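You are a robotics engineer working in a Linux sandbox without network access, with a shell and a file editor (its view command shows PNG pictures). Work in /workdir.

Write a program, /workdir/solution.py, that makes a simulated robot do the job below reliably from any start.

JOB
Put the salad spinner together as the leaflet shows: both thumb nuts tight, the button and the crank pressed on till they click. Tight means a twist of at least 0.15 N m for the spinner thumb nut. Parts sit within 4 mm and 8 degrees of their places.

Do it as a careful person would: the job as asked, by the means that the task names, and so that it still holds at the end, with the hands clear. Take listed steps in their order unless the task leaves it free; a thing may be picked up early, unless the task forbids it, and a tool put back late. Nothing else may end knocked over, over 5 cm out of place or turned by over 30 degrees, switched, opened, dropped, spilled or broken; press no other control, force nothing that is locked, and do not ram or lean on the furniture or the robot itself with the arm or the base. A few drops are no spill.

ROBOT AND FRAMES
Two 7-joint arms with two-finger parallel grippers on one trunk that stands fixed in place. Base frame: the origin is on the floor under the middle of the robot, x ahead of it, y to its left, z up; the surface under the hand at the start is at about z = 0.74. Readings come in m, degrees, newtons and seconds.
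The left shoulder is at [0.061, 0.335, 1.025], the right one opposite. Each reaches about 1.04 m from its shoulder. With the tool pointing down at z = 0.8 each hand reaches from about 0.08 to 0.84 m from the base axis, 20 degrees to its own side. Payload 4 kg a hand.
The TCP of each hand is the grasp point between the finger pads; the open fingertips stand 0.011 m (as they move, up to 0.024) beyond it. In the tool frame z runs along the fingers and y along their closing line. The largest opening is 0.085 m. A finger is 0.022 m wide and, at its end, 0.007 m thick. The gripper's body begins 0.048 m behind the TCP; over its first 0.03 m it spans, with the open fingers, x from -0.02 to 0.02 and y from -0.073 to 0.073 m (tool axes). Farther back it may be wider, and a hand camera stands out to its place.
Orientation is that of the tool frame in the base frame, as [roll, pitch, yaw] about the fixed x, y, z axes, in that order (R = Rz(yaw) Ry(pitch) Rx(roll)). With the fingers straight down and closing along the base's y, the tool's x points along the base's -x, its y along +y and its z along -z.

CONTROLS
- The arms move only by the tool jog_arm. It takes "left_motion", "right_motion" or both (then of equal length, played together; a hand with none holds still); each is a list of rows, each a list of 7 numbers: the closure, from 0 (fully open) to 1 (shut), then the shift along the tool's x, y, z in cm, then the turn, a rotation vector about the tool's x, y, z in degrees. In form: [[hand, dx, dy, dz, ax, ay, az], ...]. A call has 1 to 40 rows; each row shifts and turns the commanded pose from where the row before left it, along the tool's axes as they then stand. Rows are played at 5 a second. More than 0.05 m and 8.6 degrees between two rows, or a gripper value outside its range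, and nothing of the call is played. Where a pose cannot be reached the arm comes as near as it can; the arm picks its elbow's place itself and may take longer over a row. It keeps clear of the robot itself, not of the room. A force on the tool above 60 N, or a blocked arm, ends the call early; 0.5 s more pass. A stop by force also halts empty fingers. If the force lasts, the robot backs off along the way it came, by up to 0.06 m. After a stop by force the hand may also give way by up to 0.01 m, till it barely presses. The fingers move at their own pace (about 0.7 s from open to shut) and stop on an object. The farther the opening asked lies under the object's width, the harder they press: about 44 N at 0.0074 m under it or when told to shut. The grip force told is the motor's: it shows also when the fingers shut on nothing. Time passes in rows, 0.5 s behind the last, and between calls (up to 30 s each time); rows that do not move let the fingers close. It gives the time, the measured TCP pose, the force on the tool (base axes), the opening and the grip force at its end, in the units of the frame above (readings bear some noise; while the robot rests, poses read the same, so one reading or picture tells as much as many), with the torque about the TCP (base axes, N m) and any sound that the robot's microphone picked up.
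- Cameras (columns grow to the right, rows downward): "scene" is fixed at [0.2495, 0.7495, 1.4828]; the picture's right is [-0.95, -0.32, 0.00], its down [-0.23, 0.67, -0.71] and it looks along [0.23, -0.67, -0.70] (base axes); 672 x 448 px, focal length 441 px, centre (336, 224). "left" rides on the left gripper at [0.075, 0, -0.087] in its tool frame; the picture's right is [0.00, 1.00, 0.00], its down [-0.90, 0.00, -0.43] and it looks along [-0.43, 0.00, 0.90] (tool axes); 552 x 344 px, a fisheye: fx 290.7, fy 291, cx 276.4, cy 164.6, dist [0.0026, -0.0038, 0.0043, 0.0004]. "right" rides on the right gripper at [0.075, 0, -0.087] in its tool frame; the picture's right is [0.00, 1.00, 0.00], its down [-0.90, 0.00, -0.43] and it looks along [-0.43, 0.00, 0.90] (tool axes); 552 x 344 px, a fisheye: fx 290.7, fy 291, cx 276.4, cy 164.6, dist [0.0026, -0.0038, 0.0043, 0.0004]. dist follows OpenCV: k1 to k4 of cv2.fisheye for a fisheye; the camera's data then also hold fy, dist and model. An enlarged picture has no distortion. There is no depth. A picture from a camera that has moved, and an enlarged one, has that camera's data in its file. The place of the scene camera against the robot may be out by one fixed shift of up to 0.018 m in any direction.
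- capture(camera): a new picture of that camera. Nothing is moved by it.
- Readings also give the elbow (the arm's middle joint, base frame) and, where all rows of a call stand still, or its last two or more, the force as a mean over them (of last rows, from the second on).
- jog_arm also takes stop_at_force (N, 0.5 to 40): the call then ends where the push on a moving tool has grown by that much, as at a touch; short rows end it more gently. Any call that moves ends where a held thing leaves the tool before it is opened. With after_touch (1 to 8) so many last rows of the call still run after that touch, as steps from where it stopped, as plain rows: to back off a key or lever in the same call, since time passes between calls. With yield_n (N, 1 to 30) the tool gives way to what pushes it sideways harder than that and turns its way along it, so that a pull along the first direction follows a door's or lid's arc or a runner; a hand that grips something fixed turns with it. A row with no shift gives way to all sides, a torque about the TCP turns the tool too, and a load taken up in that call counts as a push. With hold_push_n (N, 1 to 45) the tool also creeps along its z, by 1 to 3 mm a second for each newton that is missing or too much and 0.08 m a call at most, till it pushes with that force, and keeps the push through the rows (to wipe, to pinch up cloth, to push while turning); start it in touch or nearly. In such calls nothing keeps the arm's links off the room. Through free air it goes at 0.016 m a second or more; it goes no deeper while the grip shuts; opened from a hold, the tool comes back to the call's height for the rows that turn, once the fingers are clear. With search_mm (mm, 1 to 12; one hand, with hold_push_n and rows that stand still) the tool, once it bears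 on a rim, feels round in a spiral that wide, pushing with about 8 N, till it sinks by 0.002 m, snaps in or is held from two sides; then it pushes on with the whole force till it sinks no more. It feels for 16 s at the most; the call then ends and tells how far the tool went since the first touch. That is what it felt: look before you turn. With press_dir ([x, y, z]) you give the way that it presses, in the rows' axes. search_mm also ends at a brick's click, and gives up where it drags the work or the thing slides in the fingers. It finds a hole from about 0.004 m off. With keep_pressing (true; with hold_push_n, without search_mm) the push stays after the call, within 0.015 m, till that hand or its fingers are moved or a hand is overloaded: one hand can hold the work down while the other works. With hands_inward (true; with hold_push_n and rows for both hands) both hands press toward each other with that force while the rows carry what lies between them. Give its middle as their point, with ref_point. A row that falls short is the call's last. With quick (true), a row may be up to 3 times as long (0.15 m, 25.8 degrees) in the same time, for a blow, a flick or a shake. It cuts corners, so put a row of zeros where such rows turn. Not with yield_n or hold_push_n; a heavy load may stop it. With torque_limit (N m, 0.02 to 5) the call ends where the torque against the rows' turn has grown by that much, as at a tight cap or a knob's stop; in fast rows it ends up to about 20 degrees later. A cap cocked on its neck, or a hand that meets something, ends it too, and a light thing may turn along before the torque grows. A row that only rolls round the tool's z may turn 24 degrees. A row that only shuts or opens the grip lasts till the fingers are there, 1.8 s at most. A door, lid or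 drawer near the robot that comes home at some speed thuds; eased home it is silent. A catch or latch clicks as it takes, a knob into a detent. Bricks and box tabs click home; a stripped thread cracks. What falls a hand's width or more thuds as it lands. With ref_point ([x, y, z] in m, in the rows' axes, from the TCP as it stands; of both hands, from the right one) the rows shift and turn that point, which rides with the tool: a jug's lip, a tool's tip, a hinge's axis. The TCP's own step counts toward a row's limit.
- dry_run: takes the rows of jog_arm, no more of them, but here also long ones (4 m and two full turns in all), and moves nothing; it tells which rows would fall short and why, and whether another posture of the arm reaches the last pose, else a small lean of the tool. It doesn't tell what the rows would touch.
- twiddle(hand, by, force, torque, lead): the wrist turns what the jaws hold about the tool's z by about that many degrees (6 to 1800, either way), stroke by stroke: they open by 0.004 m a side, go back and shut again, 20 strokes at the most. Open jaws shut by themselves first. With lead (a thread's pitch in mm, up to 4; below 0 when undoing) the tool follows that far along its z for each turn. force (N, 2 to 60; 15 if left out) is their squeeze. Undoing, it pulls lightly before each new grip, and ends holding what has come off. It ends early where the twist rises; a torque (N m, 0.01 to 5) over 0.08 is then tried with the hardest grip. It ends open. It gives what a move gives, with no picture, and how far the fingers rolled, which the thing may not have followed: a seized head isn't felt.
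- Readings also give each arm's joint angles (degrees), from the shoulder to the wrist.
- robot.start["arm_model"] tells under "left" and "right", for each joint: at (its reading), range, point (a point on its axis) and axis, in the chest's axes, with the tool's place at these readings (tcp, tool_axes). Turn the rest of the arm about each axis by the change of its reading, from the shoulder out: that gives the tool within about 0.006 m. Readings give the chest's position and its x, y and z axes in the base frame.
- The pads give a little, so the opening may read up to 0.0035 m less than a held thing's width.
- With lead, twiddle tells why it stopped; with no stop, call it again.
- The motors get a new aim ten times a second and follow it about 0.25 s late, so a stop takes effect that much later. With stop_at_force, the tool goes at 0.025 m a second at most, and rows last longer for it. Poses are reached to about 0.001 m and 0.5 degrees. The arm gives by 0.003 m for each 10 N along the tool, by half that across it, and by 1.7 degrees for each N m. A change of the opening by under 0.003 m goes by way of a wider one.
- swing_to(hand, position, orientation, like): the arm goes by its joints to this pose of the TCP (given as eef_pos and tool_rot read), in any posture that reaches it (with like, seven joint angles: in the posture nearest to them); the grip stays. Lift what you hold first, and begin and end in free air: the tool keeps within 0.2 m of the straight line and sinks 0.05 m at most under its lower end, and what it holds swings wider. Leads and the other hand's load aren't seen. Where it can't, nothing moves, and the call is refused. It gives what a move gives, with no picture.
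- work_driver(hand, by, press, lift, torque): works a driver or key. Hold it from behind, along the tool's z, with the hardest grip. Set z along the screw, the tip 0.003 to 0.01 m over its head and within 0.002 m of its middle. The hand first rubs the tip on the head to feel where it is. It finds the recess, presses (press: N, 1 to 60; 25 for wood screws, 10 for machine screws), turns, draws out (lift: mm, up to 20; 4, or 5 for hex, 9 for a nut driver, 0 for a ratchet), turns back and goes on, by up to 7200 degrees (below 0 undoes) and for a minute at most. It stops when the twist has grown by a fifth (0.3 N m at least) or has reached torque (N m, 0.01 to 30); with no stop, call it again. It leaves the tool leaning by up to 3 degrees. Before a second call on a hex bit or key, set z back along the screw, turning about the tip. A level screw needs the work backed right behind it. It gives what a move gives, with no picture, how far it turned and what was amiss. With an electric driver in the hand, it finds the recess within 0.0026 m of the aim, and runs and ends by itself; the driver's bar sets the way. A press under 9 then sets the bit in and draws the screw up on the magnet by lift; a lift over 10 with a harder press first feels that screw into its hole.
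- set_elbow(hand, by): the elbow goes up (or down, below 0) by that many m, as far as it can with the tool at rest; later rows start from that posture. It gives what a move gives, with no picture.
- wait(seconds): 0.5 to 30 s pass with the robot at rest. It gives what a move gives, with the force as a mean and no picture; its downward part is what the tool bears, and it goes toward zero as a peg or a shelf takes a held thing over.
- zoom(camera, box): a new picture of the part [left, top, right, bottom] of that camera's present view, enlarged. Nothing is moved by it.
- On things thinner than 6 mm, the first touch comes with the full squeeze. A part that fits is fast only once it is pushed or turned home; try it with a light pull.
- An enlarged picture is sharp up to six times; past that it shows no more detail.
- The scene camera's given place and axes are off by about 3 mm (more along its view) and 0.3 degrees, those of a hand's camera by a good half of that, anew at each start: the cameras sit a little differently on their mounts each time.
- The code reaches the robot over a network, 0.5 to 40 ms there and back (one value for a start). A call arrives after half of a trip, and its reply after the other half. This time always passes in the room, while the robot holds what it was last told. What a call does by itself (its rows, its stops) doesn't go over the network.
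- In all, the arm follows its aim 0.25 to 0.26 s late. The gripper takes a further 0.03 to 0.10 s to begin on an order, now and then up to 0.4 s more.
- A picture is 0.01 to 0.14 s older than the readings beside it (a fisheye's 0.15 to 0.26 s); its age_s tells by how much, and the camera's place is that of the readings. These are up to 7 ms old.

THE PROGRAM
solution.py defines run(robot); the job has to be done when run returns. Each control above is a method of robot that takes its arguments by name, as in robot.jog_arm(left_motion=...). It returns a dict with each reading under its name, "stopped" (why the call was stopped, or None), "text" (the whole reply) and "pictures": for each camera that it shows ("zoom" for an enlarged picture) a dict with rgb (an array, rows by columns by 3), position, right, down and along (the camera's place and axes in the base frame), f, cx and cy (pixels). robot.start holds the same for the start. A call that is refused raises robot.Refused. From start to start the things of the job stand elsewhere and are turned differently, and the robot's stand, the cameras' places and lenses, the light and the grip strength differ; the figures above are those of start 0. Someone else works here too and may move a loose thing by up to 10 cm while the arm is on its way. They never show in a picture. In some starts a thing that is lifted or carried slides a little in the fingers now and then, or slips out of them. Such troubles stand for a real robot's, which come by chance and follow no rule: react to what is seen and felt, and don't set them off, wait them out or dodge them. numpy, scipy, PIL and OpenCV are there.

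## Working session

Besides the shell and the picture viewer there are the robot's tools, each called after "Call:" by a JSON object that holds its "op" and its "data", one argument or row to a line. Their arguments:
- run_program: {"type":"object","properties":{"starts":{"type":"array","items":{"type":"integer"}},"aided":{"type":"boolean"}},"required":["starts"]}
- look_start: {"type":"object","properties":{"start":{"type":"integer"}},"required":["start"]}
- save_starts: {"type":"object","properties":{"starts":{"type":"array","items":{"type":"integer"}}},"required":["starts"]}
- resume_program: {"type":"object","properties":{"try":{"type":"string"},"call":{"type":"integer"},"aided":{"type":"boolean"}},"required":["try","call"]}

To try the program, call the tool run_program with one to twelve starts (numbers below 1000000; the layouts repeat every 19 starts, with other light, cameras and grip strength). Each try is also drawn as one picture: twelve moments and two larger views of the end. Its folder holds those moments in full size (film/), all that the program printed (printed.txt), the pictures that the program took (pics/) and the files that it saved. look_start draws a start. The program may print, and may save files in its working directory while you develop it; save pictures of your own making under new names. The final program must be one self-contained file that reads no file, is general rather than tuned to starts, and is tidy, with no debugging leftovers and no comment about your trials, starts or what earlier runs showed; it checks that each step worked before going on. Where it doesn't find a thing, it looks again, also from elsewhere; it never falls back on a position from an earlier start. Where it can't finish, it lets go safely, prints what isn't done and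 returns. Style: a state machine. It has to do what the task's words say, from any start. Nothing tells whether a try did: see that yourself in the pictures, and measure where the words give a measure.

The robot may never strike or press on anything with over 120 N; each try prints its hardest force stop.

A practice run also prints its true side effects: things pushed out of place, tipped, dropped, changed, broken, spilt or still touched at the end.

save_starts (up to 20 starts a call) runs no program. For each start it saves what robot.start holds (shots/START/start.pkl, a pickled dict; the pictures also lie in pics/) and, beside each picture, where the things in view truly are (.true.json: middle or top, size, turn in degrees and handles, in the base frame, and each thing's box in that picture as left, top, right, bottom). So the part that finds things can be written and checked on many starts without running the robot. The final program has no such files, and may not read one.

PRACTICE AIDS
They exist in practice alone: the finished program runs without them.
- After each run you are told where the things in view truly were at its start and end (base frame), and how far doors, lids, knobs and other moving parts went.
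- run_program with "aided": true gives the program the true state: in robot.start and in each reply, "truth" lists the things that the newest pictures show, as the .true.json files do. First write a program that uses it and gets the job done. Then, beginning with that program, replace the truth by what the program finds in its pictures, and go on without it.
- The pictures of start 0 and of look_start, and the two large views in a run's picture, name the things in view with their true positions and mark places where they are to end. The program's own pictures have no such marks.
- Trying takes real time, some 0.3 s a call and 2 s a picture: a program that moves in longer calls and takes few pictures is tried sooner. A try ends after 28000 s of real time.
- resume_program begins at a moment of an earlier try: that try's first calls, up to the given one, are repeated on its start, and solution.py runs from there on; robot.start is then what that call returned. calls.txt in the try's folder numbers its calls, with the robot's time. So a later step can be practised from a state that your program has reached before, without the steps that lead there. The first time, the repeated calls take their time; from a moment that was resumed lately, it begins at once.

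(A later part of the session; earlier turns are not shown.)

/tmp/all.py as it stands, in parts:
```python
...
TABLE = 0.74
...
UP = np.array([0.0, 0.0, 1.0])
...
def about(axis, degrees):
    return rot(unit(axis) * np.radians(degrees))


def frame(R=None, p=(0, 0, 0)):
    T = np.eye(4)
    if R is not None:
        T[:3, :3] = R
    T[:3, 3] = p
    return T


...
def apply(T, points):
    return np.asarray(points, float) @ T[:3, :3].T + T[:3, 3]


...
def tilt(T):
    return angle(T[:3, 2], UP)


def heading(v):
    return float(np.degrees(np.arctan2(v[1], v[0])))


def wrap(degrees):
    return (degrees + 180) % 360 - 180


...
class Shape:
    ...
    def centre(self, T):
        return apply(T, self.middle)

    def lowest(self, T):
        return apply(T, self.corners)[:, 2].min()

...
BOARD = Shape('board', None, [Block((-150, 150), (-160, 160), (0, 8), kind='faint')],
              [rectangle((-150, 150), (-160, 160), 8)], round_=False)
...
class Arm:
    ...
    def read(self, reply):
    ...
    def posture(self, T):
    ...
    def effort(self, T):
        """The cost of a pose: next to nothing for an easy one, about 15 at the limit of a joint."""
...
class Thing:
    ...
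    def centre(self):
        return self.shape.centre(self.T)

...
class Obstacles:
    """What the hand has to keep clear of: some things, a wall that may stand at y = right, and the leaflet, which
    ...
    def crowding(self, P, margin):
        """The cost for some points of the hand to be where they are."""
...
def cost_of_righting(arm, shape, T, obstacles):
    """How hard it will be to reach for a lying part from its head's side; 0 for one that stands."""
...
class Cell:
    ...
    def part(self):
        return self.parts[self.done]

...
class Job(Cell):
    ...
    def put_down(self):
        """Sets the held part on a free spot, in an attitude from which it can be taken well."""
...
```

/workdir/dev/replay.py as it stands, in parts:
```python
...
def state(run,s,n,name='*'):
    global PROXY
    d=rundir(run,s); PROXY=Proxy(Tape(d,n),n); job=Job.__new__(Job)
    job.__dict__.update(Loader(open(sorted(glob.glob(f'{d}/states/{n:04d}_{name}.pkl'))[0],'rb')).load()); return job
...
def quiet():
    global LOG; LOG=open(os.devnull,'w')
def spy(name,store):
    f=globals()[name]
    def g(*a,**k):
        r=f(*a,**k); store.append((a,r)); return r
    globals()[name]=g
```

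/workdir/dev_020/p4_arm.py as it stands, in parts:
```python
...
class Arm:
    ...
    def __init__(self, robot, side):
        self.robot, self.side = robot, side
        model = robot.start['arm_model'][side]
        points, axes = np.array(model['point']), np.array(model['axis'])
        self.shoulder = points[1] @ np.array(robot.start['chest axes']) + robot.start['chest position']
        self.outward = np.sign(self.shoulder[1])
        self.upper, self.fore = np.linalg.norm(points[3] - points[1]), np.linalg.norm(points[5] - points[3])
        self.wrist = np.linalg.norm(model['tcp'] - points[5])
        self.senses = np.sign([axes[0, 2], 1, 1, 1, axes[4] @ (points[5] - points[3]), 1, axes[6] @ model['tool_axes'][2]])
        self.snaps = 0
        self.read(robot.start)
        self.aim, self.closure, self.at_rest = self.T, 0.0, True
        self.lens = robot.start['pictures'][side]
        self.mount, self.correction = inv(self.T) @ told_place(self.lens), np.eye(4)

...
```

```bash
cd /workdir/dev; sed -n 1,330p p6_job.py
```

```text
# ---------------------------------------------------------------- the job

LID_YAW = -90
LOOKING_HEIGHT = 1.04
SWEEP = {'left': (0.38, 0.13), 'right': (-0.34, -0.1)}
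PECKS = np.vstack([np.zeros((2, 3)), circle(1.3 * MM, 0, count=6), circle(2.6 * MM, 0, count=10)])
PITCH = 1 * MM
STROKE = 168
TIGHT = (0.24, 0.24, 0.215, 0.19, 0.17, 0.155)  # N m; the margin shrinks from stroke to stroke where a weak grip slips
TROUBLES_PER_STEP = 16
STATES_PER_STEP = 160


class Cell:
    """The two arms and what is known of the table, with the moves and looks that the job is made of.

    held is the pose of the part in the working hand's frame (None with empty fingers), gripped that pose as the
    fingers closed, and clearness how well the camera made the part out then.
    """

    def __init__(self, robot):
        self.left, self.right = self.arms = Arm(robot, 'left'), Arm(robot, 'right')
        self.arm = self.left
        self.bowl, self.parts, self.boards = Thing(BOWL), [Thing(step.shape) for step in STEPS], []
        self.done = 0
        self.spinner = self.seat = None
        self.grasp = self.held = self.gripped = self.clearness = None

    @property
    def step(self):
        return STEPS[self.done]

    @property
    def part(self):
        return self.parts[self.done]

    @property
    def room(self):
        """How far to the right, and how far ahead, the hand may go: a little beyond what it is working with."""
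        near = [thing for thing in [self.bowl] + self.parts[self.done:self.done + 1] if thing.T is not None]
        P = np.vstack([[0.5, -0.35, TABLE]] + [apply(thing.T, thing.shape.corners) for thing in near + self.boards])
        right = P[:, 1].min() - 0.08
        if len(self.boards) > 2:
            right = max(right, min(apply(board.T, BOARD.corners)[:, 1].min() for board in self.boards) - 0.2)
        return right, P[:, 0].max() + 0.02

    def obstacles(self, without=None):
        return Obstacles([thing for thing in [self.bowl] + self.parts + self.boards if thing is not without], *self.room)

    def place_spinner(self, T):
        self.spinner = self.bowl.T = T
        for step, part in zip(STEPS[:self.done], self.parts):
            part.T = step.pose(T)

    # moving about

    def travel(self, arm, T):
        """Takes a hand to a pose, over whatever stands in the way; the last bit down is felt for."""
        loaded = arm is self.arm and self.held is not None
        obstacles = self.obstacles(self.part if loaded else None)
        gap = round(arm.gap, 2)
        points = hand_skin(gap, gap)[0][::3]
        if loaded:
            points = np.vstack([points, apply(self.held, self.part.shape.corners)])
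        way = arm.way_to(T)
        lowest = [P[2, 3] + obstacles.lift(apply(P, points)) for P in way]
        way = [shifted(P, UP * max(0, max(lowest[max(k - 1, 0):k + 2]) - P[2, 3])) for k, P in enumerate(way)]
        if way[0][2, 3] > arm.aim[2, 3] + MM:
            arm.move(way[0])
        arm.cross([P for A, B in zip([arm.aim] + way[1:], way[1:]) for P in straight(A, B, 0.046)])
        if way[-1][2, 3] > T[2, 3] + MM:
            arm.move(T, 0.005, stop_at_force=7)

    def park(self, arm):
        y = SWEEP[arm.side][0] if self.spinner is None else self.spinner[1, 3] + 0.36 * arm.outward
        T = looking_pose(0.44, y, 1.06)
        if np.abs(arm.T - T).max() > 0.03:
            self.travel(arm, T)

    def employ(self, arm):
        """Lets an arm take over. Each has its own small errors, so it has to look at the spinner for itself."""
        self.park(self.right if arm is self.left else self.left)
        if arm is not self.arm:
            self.arm, self.seat = arm, None

    def arm_for(self, P):
        offside = P[1] - self.spinner[1, 3]
        return self.arm if abs(offside) < 0.03 else self.left if offside > 0 else self.right

    def let_go(self, arm, gap):
        """Opens the fingers a little and draws them out."""
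        arm.set_gap(gap)
        arm.move(backed(arm.aim, 0.035), 0.012)

    # looking

    def look_from(self, T, targets=((None, 0),)):
        """Views of (point, size) targets from a pose, or from as near it as the hand gets; by default one whole view."""
        with contextlib.suppress(OutOfReach):
            self.travel(self.arm, T)
        if self.arm.closure:
            self.arm.set_gap(Arm.OPEN)
        return [self.arm.look(P, size) for P, size in targets]

    def look_from_two_sides(self, P, size, targets, in_the_way):
        """For each target, a pair of views."""
        pair = vantage_pair(self.arm, P, size, Obstacles(in_the_way, *self.room), LOOKING_HEIGHT)
        return [list(views) for views in zip(*(self.look_from(T, targets) for T in pair))]

    def sweep(self, arm, ahead=0.0):
        """Whole views of one arm's half of the table."""
        self.employ(arm)
        outer, inner = SWEEP[arm.side]
        rows = [(0.36, 0), (0.48, 3), (0.61, 15)]
        stations = [(x, outer, lean) for x, lean in rows] + [(x, inner, lean) for x, lean in rows[::-1]]
        return [self.look_from(looking_pose(x + ahead, y, 1.06, lean))[0] for x, y, lean in stations]

    def calibrate(self, views):
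        """Calibrates the working arm's camera on the disc or the lid, and corrects some earlier views of it."""
        arm = self.arm
        found = [Thing(shape, T) for shape in (DISC, LID) for _, T in sightings(shape, views, lambda P: False)[:1]]
        found = [thing for thing in found if span(thing.centre, arm.shoulder) < 0.68]
        for thing in sorted(found, key=lambda thing: span(thing.centre, arm.shoulder))[:1]:
            P, close = thing.centre, []
            for winding, leans, easy in ((115, (20, 8, 0), 1.5), (180, (-8, -2, 4), 9), (245, (20, 8, 0), 1.5)):
                yaw = heading(P - arm.shoulder) + winding
                poses = [aimed(arm, looking_pose(0, 0, 1.03, lean, yaw), P, (arm.lens['cx'], 115)) for lean in leans]
                close += self.look_from(min(poses, key=lambda T: max(arm.effort(T), easy)), [(P, 0.22)])
            correction = calibration(thing.shape, thing.T, close)
            if correction is not None:
                arm.correction = correction
        for view in views:
            view.T = view.told @ arm.correction

    def map_boards(self, views):
        """The two boards under the parts, and the pegs that stand on one of them."""
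        poses = [refine(BOARD, T, views, (6, 4, 3, 2), slack((5, 5, 1), (0.01, 0.01, 2)))
                 for score, T in spots_by_edges(BOARD, views, TABLE, 2) if score > 0.25]
        self.boards = [Thing(BOARD, T) for T in poses]
        turned = [T @ frame(about(UP, yaw)) for T in poses for yaw in (0, 180)]
        if turned:
            self.boards.append(Thing(PEGS, max(turned, key=lambda T: agreement(PEGS, T, views, 1.0)[0])))

    def leads(self, shape, views, known, top=TABLE + 0.06):
        """Likely poses of a shape in some whole views, best first, away from the things that are known."""
        def taken(P):
            aloft = P[2] > TABLE + 0.06 and shape.small and span(P, self.spinner[:, 3]) > 0.09
            return aloft or any(thing.stands_for(shape, P) for thing in known)

        def worth(pair):
            """The pictures on the leaflet look like parts; they lie beyond the boards."""
            return pair[0] - 3 * max(0.0, shape.centre(pair[1])[0] - far)

        far = max([apply(board.T, BOARD.corners)[:, 0].max() for board in self.boards[:2]], default=0.7) + 0.04
        found = [pair for pair in sightings(shape, views, taken, top) if not taken(shape.centre(pair[1]))]
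        return [T for _, T in sorted(found, key=worth, reverse=True)]

    def examine(self, thing):
        """Measures a loose thing, and any small ones close by it. Tells whether it is where it was thought to be."""
        later = self.parts[self.done + 1:]
        things = [thing] + [other for other in later if other.T is not None and not other.measured
                            and other.shape.small and span(other.centre, thing.centre) < 0.07]
        targets = [(each.centre, each.shape.size * (1.6 if each.shape.small else 1.15)) for each in things]
        mistaken = []
        for each, views in zip(things, self.look_from_two_sides(*targets[0], targets, self.obstacles(thing).things)):
            quality, T = measure(each.shape, each.T, views)
            rival, S = measure(LOOKALIKES[each.shape], each.T, views) if each.shape in LOOKALIKES else (0, None)
            each.measured = quality > max(rival, 0.54 if each.shape.small else 0.42)
            if each.measured:
                each.T = T
            elif rival > 0.62:
                mistaken.append((each, Thing(LOOKALIKES[each.shape], S)))
        for each, seen in mistaken:
            self.sort_out(each, seen)
        for other in later:
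            if thing.measured and not other.measured and other.stands_for(thing.shape, thing.centre):
                other.T = None
        return thing.measured

    def sort_out(self, part, seen):
        """A lookalike was seen where a part was thought to be. If it was thought to be elsewhere, they trade places."""
        twins = [other for other in self.parts[self.done:] if other.shape is seen.shape]
        if not part.measured and not any(other.stands_for(seen.shape, seen.centre) for other in twins):
            for other in [other for other in twins if not other.measured][:1]:
                part.T, other.T, other.measured = other.T, seen.T, True

    def view_spinner(self):
        P = self.spinner[:3, 3] + UP * (0.11 if self.done > 2 else 0.065)
        return self.look_from_two_sides(P, 0.22, [(P, 0.22)], [])[0]

    def spinner_model(self, views, count):
        """The shape that the spinner is measured by after so many steps, and its height; tells the views what hides it."""
        screens = [Thing(step.shape, step.pose(self.spinner)) for step in STEPS[:count]]
        shapes = [thing.shape for thing in screens]
        if self.held is not None:
            screens.append(Thing(self.part.shape, self.arm.T @ self.held))
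        for view in views:
            view.screens = screens
        shape = COVERED_LID if COVER in shapes else BARE_LID if LID in shapes else BOWL
        return shape, UP * (0 if shape is BOWL else LID_HEIGHT * MM)

    def gauge_spinner(self, views, count):
        """Measures where the spinner stands, taking it to have so many parts. Tells whether the views bear that out."""
        shape, rise = self.spinner_model(views, count)
        prior, reaches = slack((5, 5, 1), (0.01, 0.01, 5)), (2.5, 2, 1.3, 0.8, 0.5)
        spread = np.vstack([np.zeros(3), circle(4 * MM, 0, count=6), circle(8 * MM, 0, count=10)])
        quality, T = best_fit(shape, [shifted(self.spinner, rise + by) for by in spread], views, prior, reaches)
        if not shape.round:
            turned = sorted((T @ frame(about(UP, a)) for a in range(-60, 61, 2)),
                            key=lambda S: -agreement(shape, S, views, 0.8)[0])
            quality, T = best_fit(shape, [T] + turned[:3], views, prior, reaches)
        if quality > 0.45:
            self.place_spinner(shifted(T, -rise))
            self.spinner_model(views, count)
        return quality > 0.45

    def relocate_spinner(self):
        """Looks for the spinner around its last place; gives close views of it, or none."""
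        before, lidded = self.spinner, any(step.shape is LID for step in STEPS[:self.done])
        P = before[:3, 3] + UP * 0.1
        views = self.look_from_two_sides(P, 0.25, [(None, 0)], [])[0]
        for _, T in sightings(LID if lidded else BOWL, views, lambda Q: span(P, Q) > 0.15, TABLE + 0.125)[:2]:
            self.place_spinner(frame(before[:3, :3], np.r_[T[:2, 3], before[2, 3]]))
            views = self.view_spinner()
            if self.gauge_spinner(views, self.done):
                return views
        self.place_spinner(before)
        return []

    def gauge_seat(self, views):
        """Works out where the next part goes, allowing for the play of what it goes on."""
        self.seat = self.step.pose(self.spinner)
        if self.step.onto and views:
            shape, place = self.step.onto
            T, top = self.spinner @ frame(p=np.array(place) * MM), UP * shape.height
            quality, S = best_fit(shape, [T], views, slack((1, 1, 0.4), (0.8, 0.8, 0.01)), (1.5, 1, 0.7, 0.5))
            if quality > 0.4:
                self.seat = shifted(self.seat, (apply(S, top) - apply(T, top)) * [1, 1, 0])

    def fit_held(self):
        """A view of the held part, and the quality and pose of a fit that takes it to sit as it was gripped."""
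        arm, shape = self.arm, self.part.shape
        arm.rest()
        T = arm.T @ self.gripped
        views = [arm.look(shape.centre(T) if shape.small else arm.pads, shape.size * 1.5)]
        prior = slack((1, 0.3, 0.6), (0.5, 1.5, 1.5), arm.T[:3, :3])
        return views, *best_fit(shape, [T], views, prior, (1.5, 1, 0.7, 0.5))

    def gauge_held(self):
        """Measures how the part sits in the fingers. Tells whether it has slid.

        No slide is sought for the basket, whose rim is easily mixed up with that of the bowl behind it.
        """
        arm, shape = self.arm, self.part.shape
        views, quality, T = self.fit_held()
        self.held = inv(arm.T) @ T
        if quality > self.clearness - 0.12 or shape is BASKET:
            return False
        axes, before = arm.T[:3, :3], arm.T @ self.gripped

        def after_slide(x, z, pitch):
            start = moved(before, arm.pads, np.r_[axes @ [x, 0, z] * MM, axes[:, 1] * np.radians(pitch)])
            fit, S = best_fit(shape, [start], views, slack((1, 0.3, 1), (0.5, 3, 1.5), axes))
            way = np.linalg.norm(apply(S @ inv(before), arm.pads) - arm.pads) / MM
            return fit - 0.02 * np.hypot(way, angle(S[:3, 2], before[:3, 2]) / 2), fit, S

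        slides = itertools.product((0, -2.5, 2.5), (0, -2.5, 2.5, 5, 8), (0, -5, 5))
        worth, fit, T = max(itertools.starmap(after_slide, slides), key=lambda found: found[0])
        if worth > quality + 0.04:
            self.held = self.gripped = inv(arm.T) @ T
            self.clearness = fit
        return worth > quality + 0.04

    def keep_hold(self):
        """Raises Trouble where the part has left the fingers."""
        if abs(self.arm.gap - self.grasp.width) > 0.004:
            self.part.T, self.part.measured, self.held = self.arm.T @ self.held, False, None
            raise Trouble(f'the {self.part.shape.name} slipped out of the fingers')


class Job(Cell):
    """The state machine. Each state is a method that returns the next one, or None at the end."""

    def __init__(self, robot):
        super().__init__(robot)
        self.refusal, self.attitude = robot.Refused, None
        self.begin_step()

    def begin_step(self):
        self.troubles, self.states = [], 0
        self.searches, self.untried, self.rejected = 0, [], []
        self.fast, self.snaps = False, self.left.snaps + self.right.snaps

    def run(self):
        state = self.survey
        while state:
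            self.states += 1
            if len(self.troubles) > TROUBLES_PER_STEP or self.states > STATES_PER_STEP:
                state = self.give_up
            try:
                state = state()
            except (Trouble, self.refusal) as trouble:
                self.troubles.append(str(trouble))
                state = self.recover

    def survey(self):
        """Looks over the table, calibrates the cameras and notes where everything is."""
        views = []
        for arm in (self.right, self.left):
            arm.mend_posture()
        for arm in (self.right, self.left):
            own = self.sweep(arm, -0.03 * (len(self.troubles) % 3))
            self.calibrate(own)
            views += own
        self.map_boards(views)
        bowls = sightings(BOWL, views, lambda P: False)
        if not bowls:
            raise Trouble('the bowl was not found')
        self.place_spinner(frame(about(UP, LID_YAW), bowls[0][1][:3, 3]))
        for part in self.parts:
            part.T = next(iter(self.leads(part.shape, views, [self.bowl] + self.parts)), None)
        return self.prepare

    def prepare(self):
        """Picks the arm for the next part, and lets it measure the part's seat."""
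        if self.part.T is None:
            return self.search
        self.employ(self.arm_for(self.part.centre))
```

```bash
cd /workdir/dev; sed -n 330,662p p6_job.py
```

```text
        self.employ(self.arm_for(self.part.centre))
        if self.seat is None:
            views = self.view_spinner()
            if not self.gauge_spinner(views, self.done):
                views = self.relocate_spinner()
            self.gauge_seat(views)
        return self.find

    def find(self):
        """Measures the part where it was last seen, and decides how to take it."""
        lead = self.part.T
        if not self.examine(self.part):
            self.rejected.append(Thing(self.part.shape, lead))
            return self.search if self.part.T is lead else self.prepare
        self.searches, self.untried, self.rejected = 0, [], []
        obstacles = self.obstacles(self.part)
        self.grasp, self.attitude = plan_fitting(self.arm, self.part, self.seat, obstacles), None
        if self.grasp is None:
            plan = plan_turning(self.arm, self.part, obstacles)
            if plan is None:
                self.doubt_neighbours()
                raise Trouble(f'the {self.part.shape.name} cannot be reached where it is')
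            self.grasp, self.attitude = plan
        return self.take

    def doubt_neighbours(self):
        """What seems to be in the way may have been moved: it is measured anew, and forgotten if that fails again."""
        for other in self.parts[self.done + 1:]:
            if other.T is not None and other.shape.small and span(other.centre, self.part.centre) < 0.07:
                if not other.measured and len(self.troubles) > 1:
                    other.T = None
                other.measured = False

    def search(self):
        """Looks for a part that is not where it was: around there first, then all over the table."""
        part = self.part
        if not self.untried:
            if self.searches > 3:
                self.searches, self.rejected = 0, []
                raise Trouble(f'the {part.shape.name} was not found')
            if self.searches == 0 and part.T is not None:
                P = np.r_[part.centre[:2], TABLE + 0.02]
                views = self.look_from_two_sides(P, 0.2, [(None, 0)], self.obstacles(part).things)[0]
            else:
                order = sorted(self.arms, key=lambda arm: arm is not self.arm)
                views = [view for arm in order for view in self.sweep(arm, (0, 0, -0.05, 0.03)[self.searches])]
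            known = [self.bowl] + self.parts[:self.done] + [other for other in self.parts[self.done + 1:]
                                                            if other.measured or self.searches < 2
                                                            or other.shape is part.shape]
            known += self.rejected * (self.searches > 0)
            self.untried = self.leads(part.shape, views, known, TABLE + 0.16)[:3]
            self.searches += 1
        if not self.untried:
            return self.search
        part.T = self.untried.pop(0)
        return self.prepare

    def take(self):
        """Has a last close look at the part, closes the fingers on it and lifts it."""
        arm, part, grasp = self.arm, self.part, self.grasp
        arm.open_with_next_move(grasp.gap)
        self.travel(arm, backed(part.T @ grasp.hand, 0.035))
        handle = apply(part.T, np.r_[grasp.handle.at, grasp.handle.high] * MM)
        views = [arm.look(part.centre if part.shape.small else handle, part.shape.size * 1.5)]
        quality, T = best_fit(part.shape, [part.T], views, slack((1, 1, 0.5), (1.5, 1.5, 1.5)), (1.5, 1, 0.7, 0.5))
        if upside_down(part.shape, T, views):
            part.T = part.shape.flipped(T)
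            raise Trouble(f'the {part.shape.name} lies the other way round')
        if quality > 0.3:
            part.T = T
        elif len(self.troubles) < 2:
            part.measured = False
            raise Trouble(f'the {part.shape.name} is no longer where it was')
        hand = part.T @ grasp.hand
        part.failed.append(hand[:3, :3])
        if arm.feel(backed(hand, 0.02), step=0.005) or arm.feel(hand, step=0.002):
            if (hand - arm.T)[:3, 3] @ hand[:3, 2] > 0.0025:
                raise Trouble(f'the fingers met something on their way to the {part.shape.name}')
            arm.move(backed(arm.aim, MM))
        arm.set_gap(0)
        if abs(arm.gap - grasp.width) > 0.003:
            raise Trouble(f'the fingers did not close well on the {part.shape.name}')
        part.failed.pop()
        self.held = self.gripped = grasp.centred(inv(arm.T) @ part.T)
        self.clearness = self.fit_held()[1]
        arm.move(shifted(arm.aim, UP * 0.016), 0.004)
        self.keep_hold()
        return self.carry if self.attitude is None else self.put_down

    def put_down(self):
        """Sets the held part on a free spot, in an attitude from which it can be taken well."""
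        arm, shape, hand = self.arm, self.part.shape, inv(self.held)
        spots = [(3, np.r_[self.part.centre[:2], max(shape.lowest(self.part.T), TABLE)])]
        grid = np.array(list(itertools.product(range(-105, 106, 30), range(-105, 106, 30), [8]))) * MM
        spots += [(8 * span(P, arm.T[:, 3]), P) for board in self.boards[:2] for P in apply(board.T, grid)]
        spots = [(cost + 60 * max(0.0, abs(span(P, arm.shoulder) - 0.47) - 0.1), P) for cost, P in spots]
        R = resting_attitudes(self.part, hand[:3, 1])[0][1] if self.attitude is None else self.attitude
        T = plan_putting_down(arm, shape, hand, self.grasp.width, R, spots, self.obstacles(self.part),
                              heading(self.step.pose(self.spinner)[:, 0]))
        T = self.part.T if T is None else T
        self.travel(arm, shifted(T @ hand, UP * 0.018))
        self.keep_hold()
        arm.feel(shifted(T @ hand, UP * -0.008), 4)
        self.keep_hold()
        self.part.T, self.held = arm.T @ self.held, None
        self.let_go(arm, self.grasp.release)
        return self.prepare

    def hover(self):
        """The hand's pose with the held part a little above its seat."""
        hand = inv(self.held)
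        obstacles = self.obstacles(self.part)
        seat = plan_seating(self.arm, self.part.shape, hand, self.grasp.width, self.seat, obstacles)[1]
        if seat is None:
            raise Trouble(f'the {self.part.shape.name} sits badly in the fingers')
        return shifted(seat @ hand, UP * (self.step.entry + 18) * MM)

    def carry(self):
        self.travel(self.arm, self.hover())
        self.keep_hold()
        return self.fit

    def take_aim(self):
        """From above the seat, measures the part in the fingers and, where it leaves the sight free, the seat."""
        arm, shape = self.arm, self.part.shape
        self.keep_hold()
        if self.gauge_held():
            self.travel(arm, self.hover())
            self.gauge_held()
        if shape.small:
            views = [arm.look(self.seat[:3, 3] + UP * self.step.entry * MM, 0.15)]
            model, rise = self.spinner_model(views, self.done)
            quality, T = best_fit(model, [shifted(self.spinner, rise)], views, slack((1.5, 1.5, 0.3), (0.01, 0.01, 1)))
            if quality > 0.4:
                self.place_spinner(shifted(T, -rise))
                self.gauge_seat(views)
            elif quality < 0.25 and model is not BOWL:
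                raise Trouble('the spinner is no longer where it was')

    def fit(self):
        """Lowers the part into its seat by touch; where it stands on something, tries again a little aside."""
        arm, step = self.arm, self.step
        legs = ((step.entry + 9, 3), (step.entry + 3, 2), (step.rest - 5, 1))
        for attempt, aside in enumerate(PECKS):
            if attempt in (0, 1, 8):
                self.take_aim()
            turn = swing((arm.aim @ self.held)[:3, 2], UP) @ (arm.aim @ self.held)[:3, :3]
            seat = frame(turn if step.shape.round else self.seat[:3, :3], self.seat[:3, 3] + aside)
            goal = seat @ inv(self.held)
            arm.move(frame(goal[:3, :3], np.r_[goal[:2, 3], max(arm.aim[2, 3], goal[2, 3] + legs[1][0] * MM)]), 0.004)
            met = any(arm.feel(shifted(goal, UP * height * MM), step=pace * MM) for height, pace in legs
                      if goal[2, 3] + height * MM < arm.aim[2, 3] - MM)
            self.keep_hold()
            above = (arm.T[2, 3] - goal[2, 3]) / MM
            if not met and not arm.feel(shifted(arm.aim, UP * -0.012)):
                raise Trouble(f'the {step.shape.name} met nothing where its seat should be')
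            if above < step.rest + 3.2:
                self.part.T, self.held = arm.T @ self.held, None
                self.let_go(arm, self.grasp.release)
                return self.check
            rise = step.entry + (18 if attempt + 1 in (1, 8) else 3)
            arm.move(shifted(arm.aim, UP * max(rise - above, 3) * MM), 0.004)
            if above > step.entry + 8:
                break
        raise Trouble(f'the {step.shape.name} does not go into its place')

    def check(self):
        """Looks whether the part sits in its place, and goes on to what is left to do."""
        step, part = self.step, self.part
        views = self.view_spinner()
        before = self.spinner
        if not (self.gauge_spinner(views, self.done + 1) and self.sits(views)):
            self.place_spinner(before)
            self.seat, part.measured = None, False
            if self.gauge_spinner(views, self.done):
                self.gauge_seat(views)
            return self.prepare
        self.fast |= step.finish == 'press' and self.left.snaps + self.right.snaps > self.snaps
        if step.finish and not self.fast:
            return self.screw if step.finish == 'screw' else self.press
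        self.done += 1
        self.place_spinner(self.spinner)
        self.begin_step()
        if self.done == len(STEPS):
            return self.finish
        self.gauge_seat(views)
        return self.prepare

    def sits(self, views):
        step, shape = self.step, self.step.shape
        seat = step.pose(self.spinner)
        starts = [shifted(seat, UP * height * MM) for height in {0, step.rest}]
        quality, T = best_fit(shape, starts, views, slack((1.5, 1.5, 3), (3, 3, 5)))
        high = (T - seat)[2, 3] / MM - (0 if self.fast else step.rest)
        if quality > 0.35 and span(T[:, 3], seat[:, 3]) < 0.003 and high < 3 and tilt(T) < 5:
            self.part.T = T
            return True
        return False

    def press(self):
        """Presses the part home with the shut fingertips."""
        arm, shape = self.arm, self.part.shape
        top = apply(self.part.T, UP * shape.bodies[0].high)
        poses = [frame(tool_down(yaw), top + UP * reach_of_tips(0)) for yaw in range(0, 360, 15)]
        obstacles = self.obstacles()
        T = min(poses, key=lambda T: arm.effort(T) + obstacles.cost(shifted(T, UP * 0.005), 0, 0, HOPELESS))
        arm.open_with_next_move(0)
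        self.travel(arm, shifted(T, UP * 0.02))
        arm.feel(shifted(T, UP * 0.004), step=0.003)
        snaps = arm.snaps
        for force in (16, 28):
            if not self.fast:
                arm.feel(shifted(T, UP * -0.016), force)
                self.fast = arm.snaps > snaps
        arm.move(shifted(arm.aim, UP * 0.035), 0.012)
        if not self.fast:
            raise Trouble(f'the {shape.name} did not click')
        return self.check

    def hold_cover(self):
        """The right hand holds the cover by its end, from the side, so that the spinner cannot turn."""
        arm, R = self.right, self.spinner[:3, :3]
        z, y = R @ [-np.sin(np.radians(60)), 0, -0.5], R[:, 1]
        y = y * -np.sign(np.cross(y, z)[2])
        hand = backed(frame(np.c_[np.cross(y, z), y, z], apply(self.spinner, np.array([62, 0, 123]) * MM)), 0.02)
        arm.open_with_next_move(0.068)
        self.travel(arm, backed(hand, 0.045))
        if arm.feel(backed(hand, 0.02), step=0.005) or arm.feel(hand, step=0.003):
            raise Trouble('the right hand met something on its way to the cover')
        arm.set_gap(0)
        if abs(arm.gap - COVER.handles[0].width * MM) > 0.003:
            raise Trouble('the right hand did not get hold of the cover')

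    def screw(self):
        """The left hand runs the nut down stroke by stroke and tightens it, while the right one holds the spinner."""
        self.employ(self.left)
        arm, nut, gap = self.left, self.part, 0.031

        def hand():
            P = nut.T[:3, 3] + UP * (NUT.handles[0].tips * MM + reach_of_tips(0.025))
            return frame(tool_down(heading(P - arm.shoulder) + 262), P)

        arm.open_with_next_move(gap + 0.004)
        self.travel(arm, backed(hand(), 0.035))
        self.hold_cover()
        quality, T = best_fit(NUT, [shifted(levelled(NUT, nut.T), by) for by in PECKS[1:]], [arm.look(nut.centre, 0.05)],
                              slack((3, 3, 0.4), (0.01, 0.01, 0.01)))
        if quality < 0.3:
            raise Trouble('the thumb nut was not found on its stud')
        nut.T = T
        if arm.feel(backed(hand(), 0.015), step=0.004) or arm.feel(hand(), step=0.002):
            raise Trouble('the fingers met something on their way to the thumb nut')
        seat = self.step.pose(self.spinner)
        snug, snug_strokes = (nut.T - seat)[2, 3] < 1.5 * PITCH, 0
        for _ in range(24):
            start = arm.aim
            snug = self.stroke(snug, TIGHT[min(snug_strokes, len(TIGHT) - 1)])
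            if self.fast:
                break
            snug_strokes += snug
            turned = np.degrees(rotvec(start[:3, :3].T @ arm.aim[:3, :3]))[2]
            nut.T = shifted(nut.T, -UP * min(PITCH * turned / 360, (nut.T - seat)[2, 3] + PITCH))
            arm.open_with_next_move(gap)
            arm.follow([arm.aim] + arm.rolls(-turned, 21) + [hand()])
        self.let_go(arm, gap)
        self.let_go(self.right, 0.068)
        self.park(self.right)
        if not self.fast:
            raise Trouble('the thumb nut does not get tight')
        return self.check

    def stroke(self, snug, tight):
        """Grips the nut and turns it on by a stroke at most: quickly while it runs free, in small steps once it is
        snug, and no further than tight. Tells whether it is snug."""
        arm, start, felt = self.left, self.left.aim, []

        def to_go():
            return STROKE - np.degrees(rotvec(start[:3, :3].T @ arm.aim[:3, :3]))[2]

        arm.open_with_next_move(0)
        poses = [start]
        while not self.fast and to_go() > 3:
            if snug:
                arm.play(poses + arm.rolls(6 if len(felt) > 3 and np.mean(felt[-4:]) < 0.11 else 2, 6, PITCH))
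                felt.append(arm.torque)
                if arm.torque > tight:
                    arm.rest()
                    self.fast = arm.torque > tight
                snug = len(felt) < 6 or np.mean(felt[-6:]) > 0.045
            else:
                snug, felt = arm.play(poses + arm.rolls(to_go(), 21, PITCH), torque_limit=0.12), []
            if abs(arm.gap - NUT.handles[0].width * MM) > 0.003:
                raise Trouble('the fingers did not close well on the thumb nut')
            poses = []
        return snug

    def recover(self):
        """After a trouble: gets the hands free, and looks how far the step has come."""
        self.seat = None
        if self.held is not None:
            self.keep_hold()
            return self.put_down
        self.free_hands()
        if self.spinner is None or self.done == len(STEPS):
            return self.finish if self.done else self.survey
        near = self.part.T is not None and span(self.part.centre, self.spinner[:, 3]) < 0.1
        return self.check if near else self.prepare

    def free_hands(self):
        for arm in self.arms:
            if arm.T[2, 3] < 0.96:
                self.let_go(arm, arm.gap + 0.008 * (arm.closure == 1))
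            if arm is not self.arm:
                self.park(arm)

    def finish(self):
        for arm in self.arms:
            self.park(arm)
        print('The salad spinner is put together.')

    def give_up(self):
        """Lets go safely and tells what is not done."""
        for move in [self.put_down] * (self.held is not None) + [self.free_hands, lambda: self.park(self.arm)]:
            try:
                move()
            except (Trouble, self.refusal):
                self.held = None
        print('Stopped:', '; '.join(dict.fromkeys(self.troubles)) or 'the part does not stay in its place')
        print('Not done:', ', '.join(step.shape.name for step in STEPS[self.done:]) or 'parking the hands')


def run(robot):
    Job(robot).run()
```

```bash
cd /workdir/dev; ls /tmp/*.py | tr '\n' ' '; echo; cat /tmp/w2.py; cat replay.py; cat /tmp/s8.py; cat /tmp/s5.py; nproc
```

```text
/tmp/all.py /tmp/c1.py /tmp/c1r.py /tmp/c2.py /tmp/c2r.py /tmp/c3.py /tmp/e1.py /tmp/e2.py /tmp/g1.py /tmp/g2.py /tmp/g3.py /tmp/g4.py /tmp/k1.py /tmp/mh.py /tmp/n1.py /tmp/opt.py /tmp/s1.py /tmp/s2.py /tmp/s3.py /tmp/s4.py /tmp/s5.py /tmp/s6.py /tmp/s7.py /tmp/s8.py /tmp/s9.py /tmp/sv.py /tmp/sv2.py /tmp/v1.py /tmp/v2.py /tmp/w1.py /tmp/w2.py /tmp/w3.py 
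exec(open('/workdir/dev/replay.py').read())
quiet()
job=state(20,30,942,'put_down'); arm=job.arm; got=[]
def travel(a,T): got.append(T); raise StopIteration
job.travel=travel
try: job.put_down()
except StopIteration: pass
B=got[0]; print('joints',arm.joints); A=arm.aim
print('A',np.array(arm.posture(A)[2:]),arm.effort(A)); print('B',np.array(arm.posture(B)[2:]),arm.effort(B))
(la,ya),(lb,yb)=lean_and_yaw(A[:3,:3]),lean_and_yaw(B[:3,:3]); d=B[:3,3]-A[:3,3]
for turn in wrap(yb-ya)+np.array([-360,0,360]):
    print(turn)
    for s in np.linspace(0,1,9):
        P=frame(rot(la+(lb-la)*s)@tool_down(ya+turn*s),A[:3,3]+d*s); print('   ',np.array(arm.posture(P)[2:]),round(arm.effort(P)))
"""replay.py RUNDIR STATEFILE : runs one state offline on the logged replies"""
import os,sys,glob
os.environ.setdefault('DEVLOG','/dev/stdout')
exec(open('/workdir/dev/lib.py').read())
exec(compile(open('/workdir/dev/h.py').read(),'h.py','exec'))
@functools.lru_cache(1)
def replies(d):
    out={}
    for name in sorted(glob.glob(d+'/replies*.pkl')):
        f=open(name,'rb')
        while True:
            try: n,r=pickle.load(f)
            except EOFError: break
            out[n]=r
    return out
def decoded(r):
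    r=dict(r)
    if r.get('pictures'): r['pictures']={k:dict(p,rgb=cv2.imdecode(p['rgb'],1)) for k,p in r['pictures'].items()}
    return r
class Tape:
    class Refused(Exception): pass
    def __init__(s,d,n): s.R=replies(d); s.n=n; s.start=decoded(s.R[min(s.R)])
    def __getattr__(s,name):
        def call(**kw):
            s.n+=1; r=decoded(s.R[s.n])
            if 'refused' in r: raise s.Refused(r['refused'])
            return r
        return call
def rundir(run,s): return glob.glob(f'/workdir/runs/{run:03d}_start{s}')[0]
def state(run,s,n,name='*'):
    global PROXY
    d=rundir(run,s); PROXY=Proxy(Tape(d,n),n); job=Job.__new__(Job)
    job.__dict__.update(Loader(open(sorted(glob.glob(f'{d}/states/{n:04d}_{name}.pkl'))[0],'rb')).load()); return job
def states(run,s,name): return [int(os.path.basename(f)[:4]) for f in sorted(glob.glob(f'{rundir(run,s)}/states/*_{name}.pkl'))]
def quiet():
    global LOG; LOG=open(os.devnull,'w')
def spy(name,store):
    f=globals()[name]
    def g(*a,**k):
        r=f(*a,**k); store.append((a,r)); return r
    globals()[name]=g
from mock import *
def depth(shape,G):
    h=G.handle; axis=np.c_[np.tile(h.at,(40,1)),np.linspace(h.low,h.high,40)]*MM; x,_,z=apply(inv(G.hand),axis).T; r=reach_of_tips(G.width)
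    ok=(abs(x)<.0105)&(z<r); return 'L%.0f/d%.1f'%(ok.mean()*(h.high-h.low),(r-z[ok]).max()*1e3)
for s,d in [(3,0),(6,0),(16,0),(7,7),(8,7),(13,7),(4,9),(4,10),(6,9),(6,10),(3,4),(3,5),(6,5),(11,5),(16,5),(11,6),(3,12),(5,12),(0,12),(1,12),(11,12)][int(sys.argv[1])::2]:
    m,job=jump(s,d); m.warn=lambda *a:None; job.employ(job.arm_for(job.part.centre)); job.gauge_seat([]); ob=job.obstacles(job.part); arm=job.arm; out=[]
    G=plan_fitting(arm,job.part,job.seat,ob) if tilt(job.part.T)<60 and d<12 else None; R=None
    if G is None: G,R=plan_turning(arm,job.part,ob) or (None,None)
    print(s,job.part.shape.name,'tilt',round(tilt(job.part.T)),None if G is None else (round(angle(G.hand[:3,2],-UP)),'slant',round(angle((job.part.T@G.hand)[:3,2],-UP)),depth(job.part.shape,G),None if R is None else round(angle(R[:,2],UP))),flush=True)
from mock import *
m,job=jump(int(sys.argv[1]),int(sys.argv[2])); st=job.prepare
for i in range(12):
    t0=time.time(); m.state=n=st.__name__; p=job.part; st=st()
    print(n,'%.1f'%(time.time()-t0),p.centre*1e3,round(tilt(p.T)),round(heading(p.T[:,2])),None if job.attitude is None else round(angle(job.attitude[:,2],UP)), job.grasp and (round(job.grasp.width*1e3),round(angle(job.grasp.hand[:3,2],-UP))))
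    if n=='check': break
2
```

```bash
cd /workdir/dev; cat > /tmp/w4.py <<'EOF'
exec(open('/workdir/dev/replay.py').read())
quiet()
np.set_printoptions(precision=3,suppress=True,linewidth=170)
job=state(20,30,942,'put_down'); arm=job.arm; got=[]
print(arm.side, arm.shoulder, 'part',job.part.centre, tilt(job.part.T),'boards',[b.T[:3,3] for b in job.boards], 'spinner',job.spinner[:3,3], 'room',job.room)
print('hand now',arm.T[:3,2], 'att', job.attitude)
print(arm.robot.start['arm_model'][arm.side]['range'])
st=[]; spy('plan_putting_down',st)
def travel(a,T): got.append(T); raise StopIteration
job.travel=travel
try: job.put_down()
except StopIteration: pass
(a,shape,hand,width,R,spots,ob,ny),T=st[0]
print('chosen',shape.centre(T),(T@hand)[:3,2],'natural',ny, heading(T[:,0]))
standing = Obstacles([thing for thing in ob.things if thing.shape is not BOARD]); margin = np.full(len(shape.corners), 0.02)
for yaw in range(0,360,20):
    turned = about(UP, yaw) @ R
    offset = np.r_[(turned @ shape.middle)[:2], shape.lowest(frame(turned))]
    awk=0.03 * max(0, abs(wrap(yaw - ny)) - 30); res=[]
    for cost,P in spots:
        T=frame(turned,P-offset); e=arm.effort(T@hand)
        if e>40: continue
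        c1=standing.crowding(np.maximum(apply(T, shape.corners), [-9, -9, TABLE + 0.021]), margin); c2=cost_of_righting(arm,shape,T,ob); c3=ob.cost(T@hand,width,width+.008,99)
        res.append((cost+awk+e+c1+c2+c3,cost,awk,e,c1,c2,c3,*P[:2],*np.array(arm.posture(T@hand)[2:]).round()))
    print(yaw,round(heading((frame(turned)@hand)[:,2])),np.array(min(res)) if res else None)
EOF
python3 /tmp/w4.py
```

```text
right [ 0.057 -0.334  1.025] part [ 0.466 -0.25   0.758] 89.66044931919764 boards [array([ 0.421, -0.295,  0.741]), array([0.421, 0.256, 0.738]), array([ 0.421, -0.295,  0.741])] spinner [ 0.414 -0.031  0.74 ] room (np.float64(-0.5258137645538944), np.float64(0.6022827579646364))
hand now [-0.25   0.428 -0.869] att [[ 0.93   0.     0.367]
 [ 0.     1.     0.   ]
 [-0.367  0.     0.93 ]]
[[-175.0, 175.0], [-126.0, 126.0], [-175.0, 175.0], [2.0, 145.0], [-175.0, 175.0], [-117.0, 117.0], [-175.0, 175.0]]
chosen [ 0.466 -0.31   0.766] [ 0.7   -0.543 -0.464] natural -179.93089898230815 -140.00000000022004
0 102 [ 15.655   0.775   4.498   8.839   0.      0.      1.543   0.497  -0.19  -15.     66.     83.     53.     79.    308.   ]
20 122 [ 15.336   7.858   3.902   2.032   0.      0.      1.543   0.436   0.181  26.     73.     63.     66.     74.    290.   ]
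40 142 [ 12.146   5.045   3.302   2.144   0.      0.      1.655   0.346   0.182  33.     76.     56.     57.     85.    290.   ]
60 162 [ 11.782   3.632   2.702   3.904   0.      0.      1.543   0.315   0.152  37.     83.     37.     48.    102.    289.   ]
80 -178 [108.469   5.67    2.102  37.51    0.184   0.     63.003   0.317  -0.189  18.     70.     73.     14.     98.    326.   ]
100 -158 None
120 -138 None
140 -118 None
160 -98 None
180 -78 [ 41.862   7.698   0.     21.912  10.577   0.      1.675   0.315  -0.399  52.     62.    135.    -59.     53.    319.   ]
200 -58 [ 13.865   3.934   0.      8.387   0.      0.      1.544   0.376  -0.369  55.     64.    140.    -81.     55.    308.   ]
220 -38 [  10.738    0.253    0.298    8.644    0.       0.       1.544    0.466   -0.31    50.      64.     141.    -105.      66.     308.   ]
240 -18 [  15.419    0.717    0.898    9.112    0.       0.       4.692    0.467   -0.19    61.      65.     141.    -113.      70.     309.   ]
260 2 [ 28.366  15.586   1.498   9.739   0.      0.      1.543   0.316   0.362  93.     78.     49.    -67.     74.     31.   ]
280 22 [  48.539   21.265    2.098   23.633    0.       0.       1.543    0.526    0.361   70.      71.      70.    -104.      43.      19.   ]
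300 42 None
320 62 [ 64.123   0.54    3.298  36.436   0.      0.     23.85    0.526  -0.28  -32.     61.    111.     81.     63.    326.   ]
340 82 [ 22.65    0.895   3.898  15.239   0.      0.      2.618   0.527  -0.19  -19.     63.     98.     70.     68.    315.   ]
```

```bash
cd /workdir/dev; cat /tmp/w3.py; cat h.py
```

```text
exec(open('/workdir/dev/replay.py').read())
import re
quiet()
job=state(20,30,942,'put_down'); arms=dict(l=job.left,r=job.right)
for d in sorted(glob.glob('/workdir/runs/019_*')+glob.glob('/workdir/runs/020_*')):
    st=None; rows=[]
    def flush():
        if rows:
            A=np.array(rows)
            if A[:,0].max()>9 and 'screw' not in st and 'survey' not in st or A[:,5].max()>40 and 'screw' not in st or A[:,6].max()>16 and 'survey' not in st: print(d[-12:].split('/')[-1],st,'eff %.0f end %.0f roll %.0f bend %.0f fold %.0f lean %.0f stray %.0f j7 %.0f'%(A[:,0].max(),A[-1,0],abs(A[:,1]).max(),A[:,2].min(),A[:,3].max(),A[:,5].max(),A[:,6].max(),abs(A[:,4]).max()))
        rows.clear()
    for l in open(d+'/log.txt'):
        if l.startswith('=='): flush(); st=' '.join(l.split()[1:2]+l.split()[-3:-2]+l.split()[-1:])
        m=re.search(r's ([lr]) jog.*?\[([^]]*)\] yaw(\S+) \[([^]]*)\].* j7 (\S+) el \[([^]]*)\]',l)
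        if m:
            f=lambda t:np.array(t.split(),float); arm=arms[m[1]]
            T=frame(rot(np.radians(np.r_[f(m[4]),0]))@tool_down(float(m[3])),f(m[2])/1e3); p=arm.posture(T)
            rows.append((arm.effort(T),p.roll,p.bend,p.fold,float(m[5]),np.hypot(*f(m[4])),np.linalg.norm(f(m[6])-100*(arm.shoulder+p.elbow))))
    flush()


# ---- development harness
import pickle, time, sys, os, traceback
LOG = sys.stdout if 'DEVLOG' in os.environ else open('log.txt', 'w', buffering=1)
np.set_printoptions(precision=1, suppress=True, linewidth=220)
TRUE_NAMES = {'bowl': 'spinner bowl', 'basket': 'spinner basket', 'lid': 'spinner lid', 'thumb nut': 'spinner thumb nut', 'crank': 'spinner crank', 'bare lid': 'spinner lid', 'covered lid': 'spinner lid'}
SHAPES = {k: v for k, v in list(globals().items()) if isinstance(v, Shape)}
def say(*a): print(*a, file=LOG)
def show(shape, T): return '%s c%s foot%.1f tilt%.1f yaw%.1f' % (shape.name, shape.centre(T) * 1e3, T[2, 3] * 1e3, tilt(T), heading(T[:, 0]))
class Proxy:
    def __init__(self, robot, n=0):
        self.robot, self.start, self.Refused, self.n, self.truth, self.t = robot, robot.start, robot.Refused, n, [], 0
        self.out = None if 'DEVLOG' in os.environ else open('replies0000.pkl', 'wb')
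        self.keep(robot.start); self.joints = {s: robot.start[s + '_joint angles'] for s in ('left', 'right')}
    def keep(self, r):
        if self.out:
            r = dict(r)
            if r.get('pictures'): r['pictures'] = {k: dict(p, rgb=cv2.imencode('.png', p['rgb'])[1]) for k, p in r['pictures'].items()}
            if self.out.tell() > 3e7: self.out = open('replies%04d.pkl' % self.n, 'wb')
            pickle.dump((self.n, r), self.out); self.out.flush()
    def __getattr__(self, name):
        def call(**kw):
            self.n += 1
            try: r = getattr(self.robot, name)(**kw)
            except self.Refused as e:
                say('  #%d %s REFUSED %s' % (self.n, name, e)); self.keep(dict(refused=str(e))); raise
            self.keep(r); self.t = r.get('time', self.t)
            if r.get('truth'): self.truth = r['truth']
            side = kw.get('hand') or kw.get('camera') or ('left' if 'left_motion' in kw else 'right' if 'right_motion' in kw else self.__dict__.get('side', 'left'))
            self.side = side; rows = kw.get(side + '_motion'); k = side + '_'
            opts = ' '.join('%s=%s' % (a[:4], b) for a, b in kw.items() if 'motion' not in a and a not in ('camera', 'hand', 'position', 'orientation', 'like'))
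            if 'like' in kw: opts += ' from %s like %s got %s' % tuple(np.round(x).astype(int) for x in (self.joints[side], kw['like'], r[k + 'joint angles']))
            if k + 'joint angles' in r: self.joints = {s: r[s + '_joint angles'] for s in ('left', 'right')}
            extra = ' '.join(l for l in r.get('text', '').split('\n') if not l.startswith(('left_', 'right_', 'chest', 'time', 'left joints', 'right joints', 'truth')))[:200]
            if name in ('zoom', 'capture') or k + 'eef_pos' not in r: say('  #%d %s %s %s' % (self.n, name, side[0], opts))
            else:
                l, y = lean_and_yaw(Rotation.from_euler('xyz', r[k + 'tool_rot'], degrees=True).as_matrix())
                say('  #%d %.0fs %s %s%s %s' % (self.n, self.t, side[0], name[:4], len(rows) if rows else '', opts), np.array(r[k + 'eef_pos']) * 1e3, 'yaw%.1f' % y, np.degrees(l[:2]), 'F', np.array(r[k + 'force']), 'Mz%.2f gap%.1f/%.0fN j7 %.0f el' % (r[k + 'moment'][2], r[k + 'finger_gap'] * 1e3, r[k + 'gripper_force'], r[k + 'joint angles'][6]), np.round(np.array(r[k + 'elbow']) * 100).astype(int), extra)
            return r
        return call
def versus(shape, T):
    L = [t for t in (PROXY.truth if PROXY else []) if t['name'] == TRUE_NAMES.get(shape.name, shape.name)]
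    if not L: return ''
    t = min(L, key=lambda t: np.linalg.norm(t['centre'] - shape.centre(T)))
    d = (shape.centre(T) - t['centre']) * 1e3; d[2] = (shape.lowest(T) - t['foot_top_z'][0]) * 1e3
    return '| err %s true tilt %s yaw %s' % (d, t.get('tilt'), t.get('yaw'))
DEPTH = [0]
def traced(name):
    f = globals()[name]
    def g(*a, **k):
        DEPTH[0] += 1; t0 = time.process_time()
        try: r = f(*a, **k)
        finally: DEPTH[0] -= 1
        if not DEPTH[0]:
            if name in ('measure', 'best_fit'): say('    %s[%s] q%.2f' % (name, sys._getframe(1).f_code.co_name, r[0]), show(a[0], r[1]), versus(a[0], r[1]))
            elif name == 'calibration': say('    calibration', None if r is None else (r[:3, 3] * 1e3, np.degrees(rotvec(r[:3, :3])) * 10))
            elif name == 'sightings': say('    sightings', a[0].name, [('%.2f' % q, a[0].centre(T) * 1e3) for q, T in r[:4]])
            elif name in ('plan_fitting', 'plan_turning'):
                G = r if name == 'plan_fitting' or r is None else r[0]
                say('    ' + name, None if G is None else ('w', G.width, 'gap', G.gap, 'tcp', G.hand[:3, 3] * 1e3, 'lean %.0f' % angle(G.hand[:3, 2], -UP), 'slant %.0f' % angle((a[1].T @ G.hand)[:3, 2], -UP)), '%.1fs' % (time.process_time() - t0))
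            elif name == 'plan_putting_down': say('    plan_putting_down', None if r is None else show(a[1], r))
        return r
    globals()[name] = g
for _n in 'measure best_fit calibration sightings plan_fitting plan_turning plan_putting_down'.split(): traced(_n)
class Saver(pickle.Pickler):
    def persistent_id(self, o):
        if isinstance(o, Shape): return [k for k, v in SHAPES.items() if v is o][0]
        if isinstance(o, Proxy): return 'proxy'
        if o is PROXY.Refused: return 'refused'
        for c in (Thing, Arm, Grasp, Handle):
            if o is c: return 'class:' + c.__name__
class Loader(pickle.Unpickler):
    def persistent_load(self, k): return PROXY if k == 'proxy' else PROXY.Refused if k == 'refused' else globals()[k[6:]] if k.startswith('class:') else SHAPES[k]
STATE_NAMES = 'survey prepare find search take put_down carry fit check press screw recover finish give_up'.split()
def instrument(job):
    for n in STATE_NAMES:
        def w(n=n, f=getattr(job, n)):
            say('== %d %s %s call %d' % (job.done, STEPS[min(job.done, 12)].shape.name, n, PROXY.n))
            if PROXY.out:
                os.makedirs('states', exist_ok=True)
                with open('states/%04d_%s.pkl' % (PROXY.n, n), 'wb') as o: Saver(o).dump({k: v for k, v in job.__dict__.items() if k not in STATE_NAMES})
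            if job.done >= STOP_AT: return None
            try: return f()
            except Trouble as e: say('   TROUBLE', job.done, n, e); NOTES.append('%d:%s:%s' % (job.done, n, str(e)[-28:])); raise
            finally:
                if n in ('search', 'put_down'): NOTES.append('%d:%s' % (job.done, n))
        setattr(job, n, w)
NOTES, STOP_AT, RESUME, PROXY = [], 99, None, None
def run(robot):
    global PROXY
    PROXY = Proxy(robot)
    if RESUME:
        job = Job.__new__(Job); path = RESUME(robot) if callable(RESUME) else RESUME
        job.__dict__.update(Loader(open(path, 'rb')).load()); PROXY.n, first = int(os.path.basename(path)[:4]), os.path.basename(path)[5:-4]
        instrument(job); survey = job.survey
        def once(): job.survey = survey; return getattr(job, first)
        job.survey = once
    else:
        job = Job(PROXY); instrument(job)
    try: job.run()
    except Exception: say(traceback.format_exc()); print(traceback.format_exc()[-400:])
    print('done', job.done, 'calls', PROXY.n, 'cpu %.0f' % time.process_time(), *NOTES)
```

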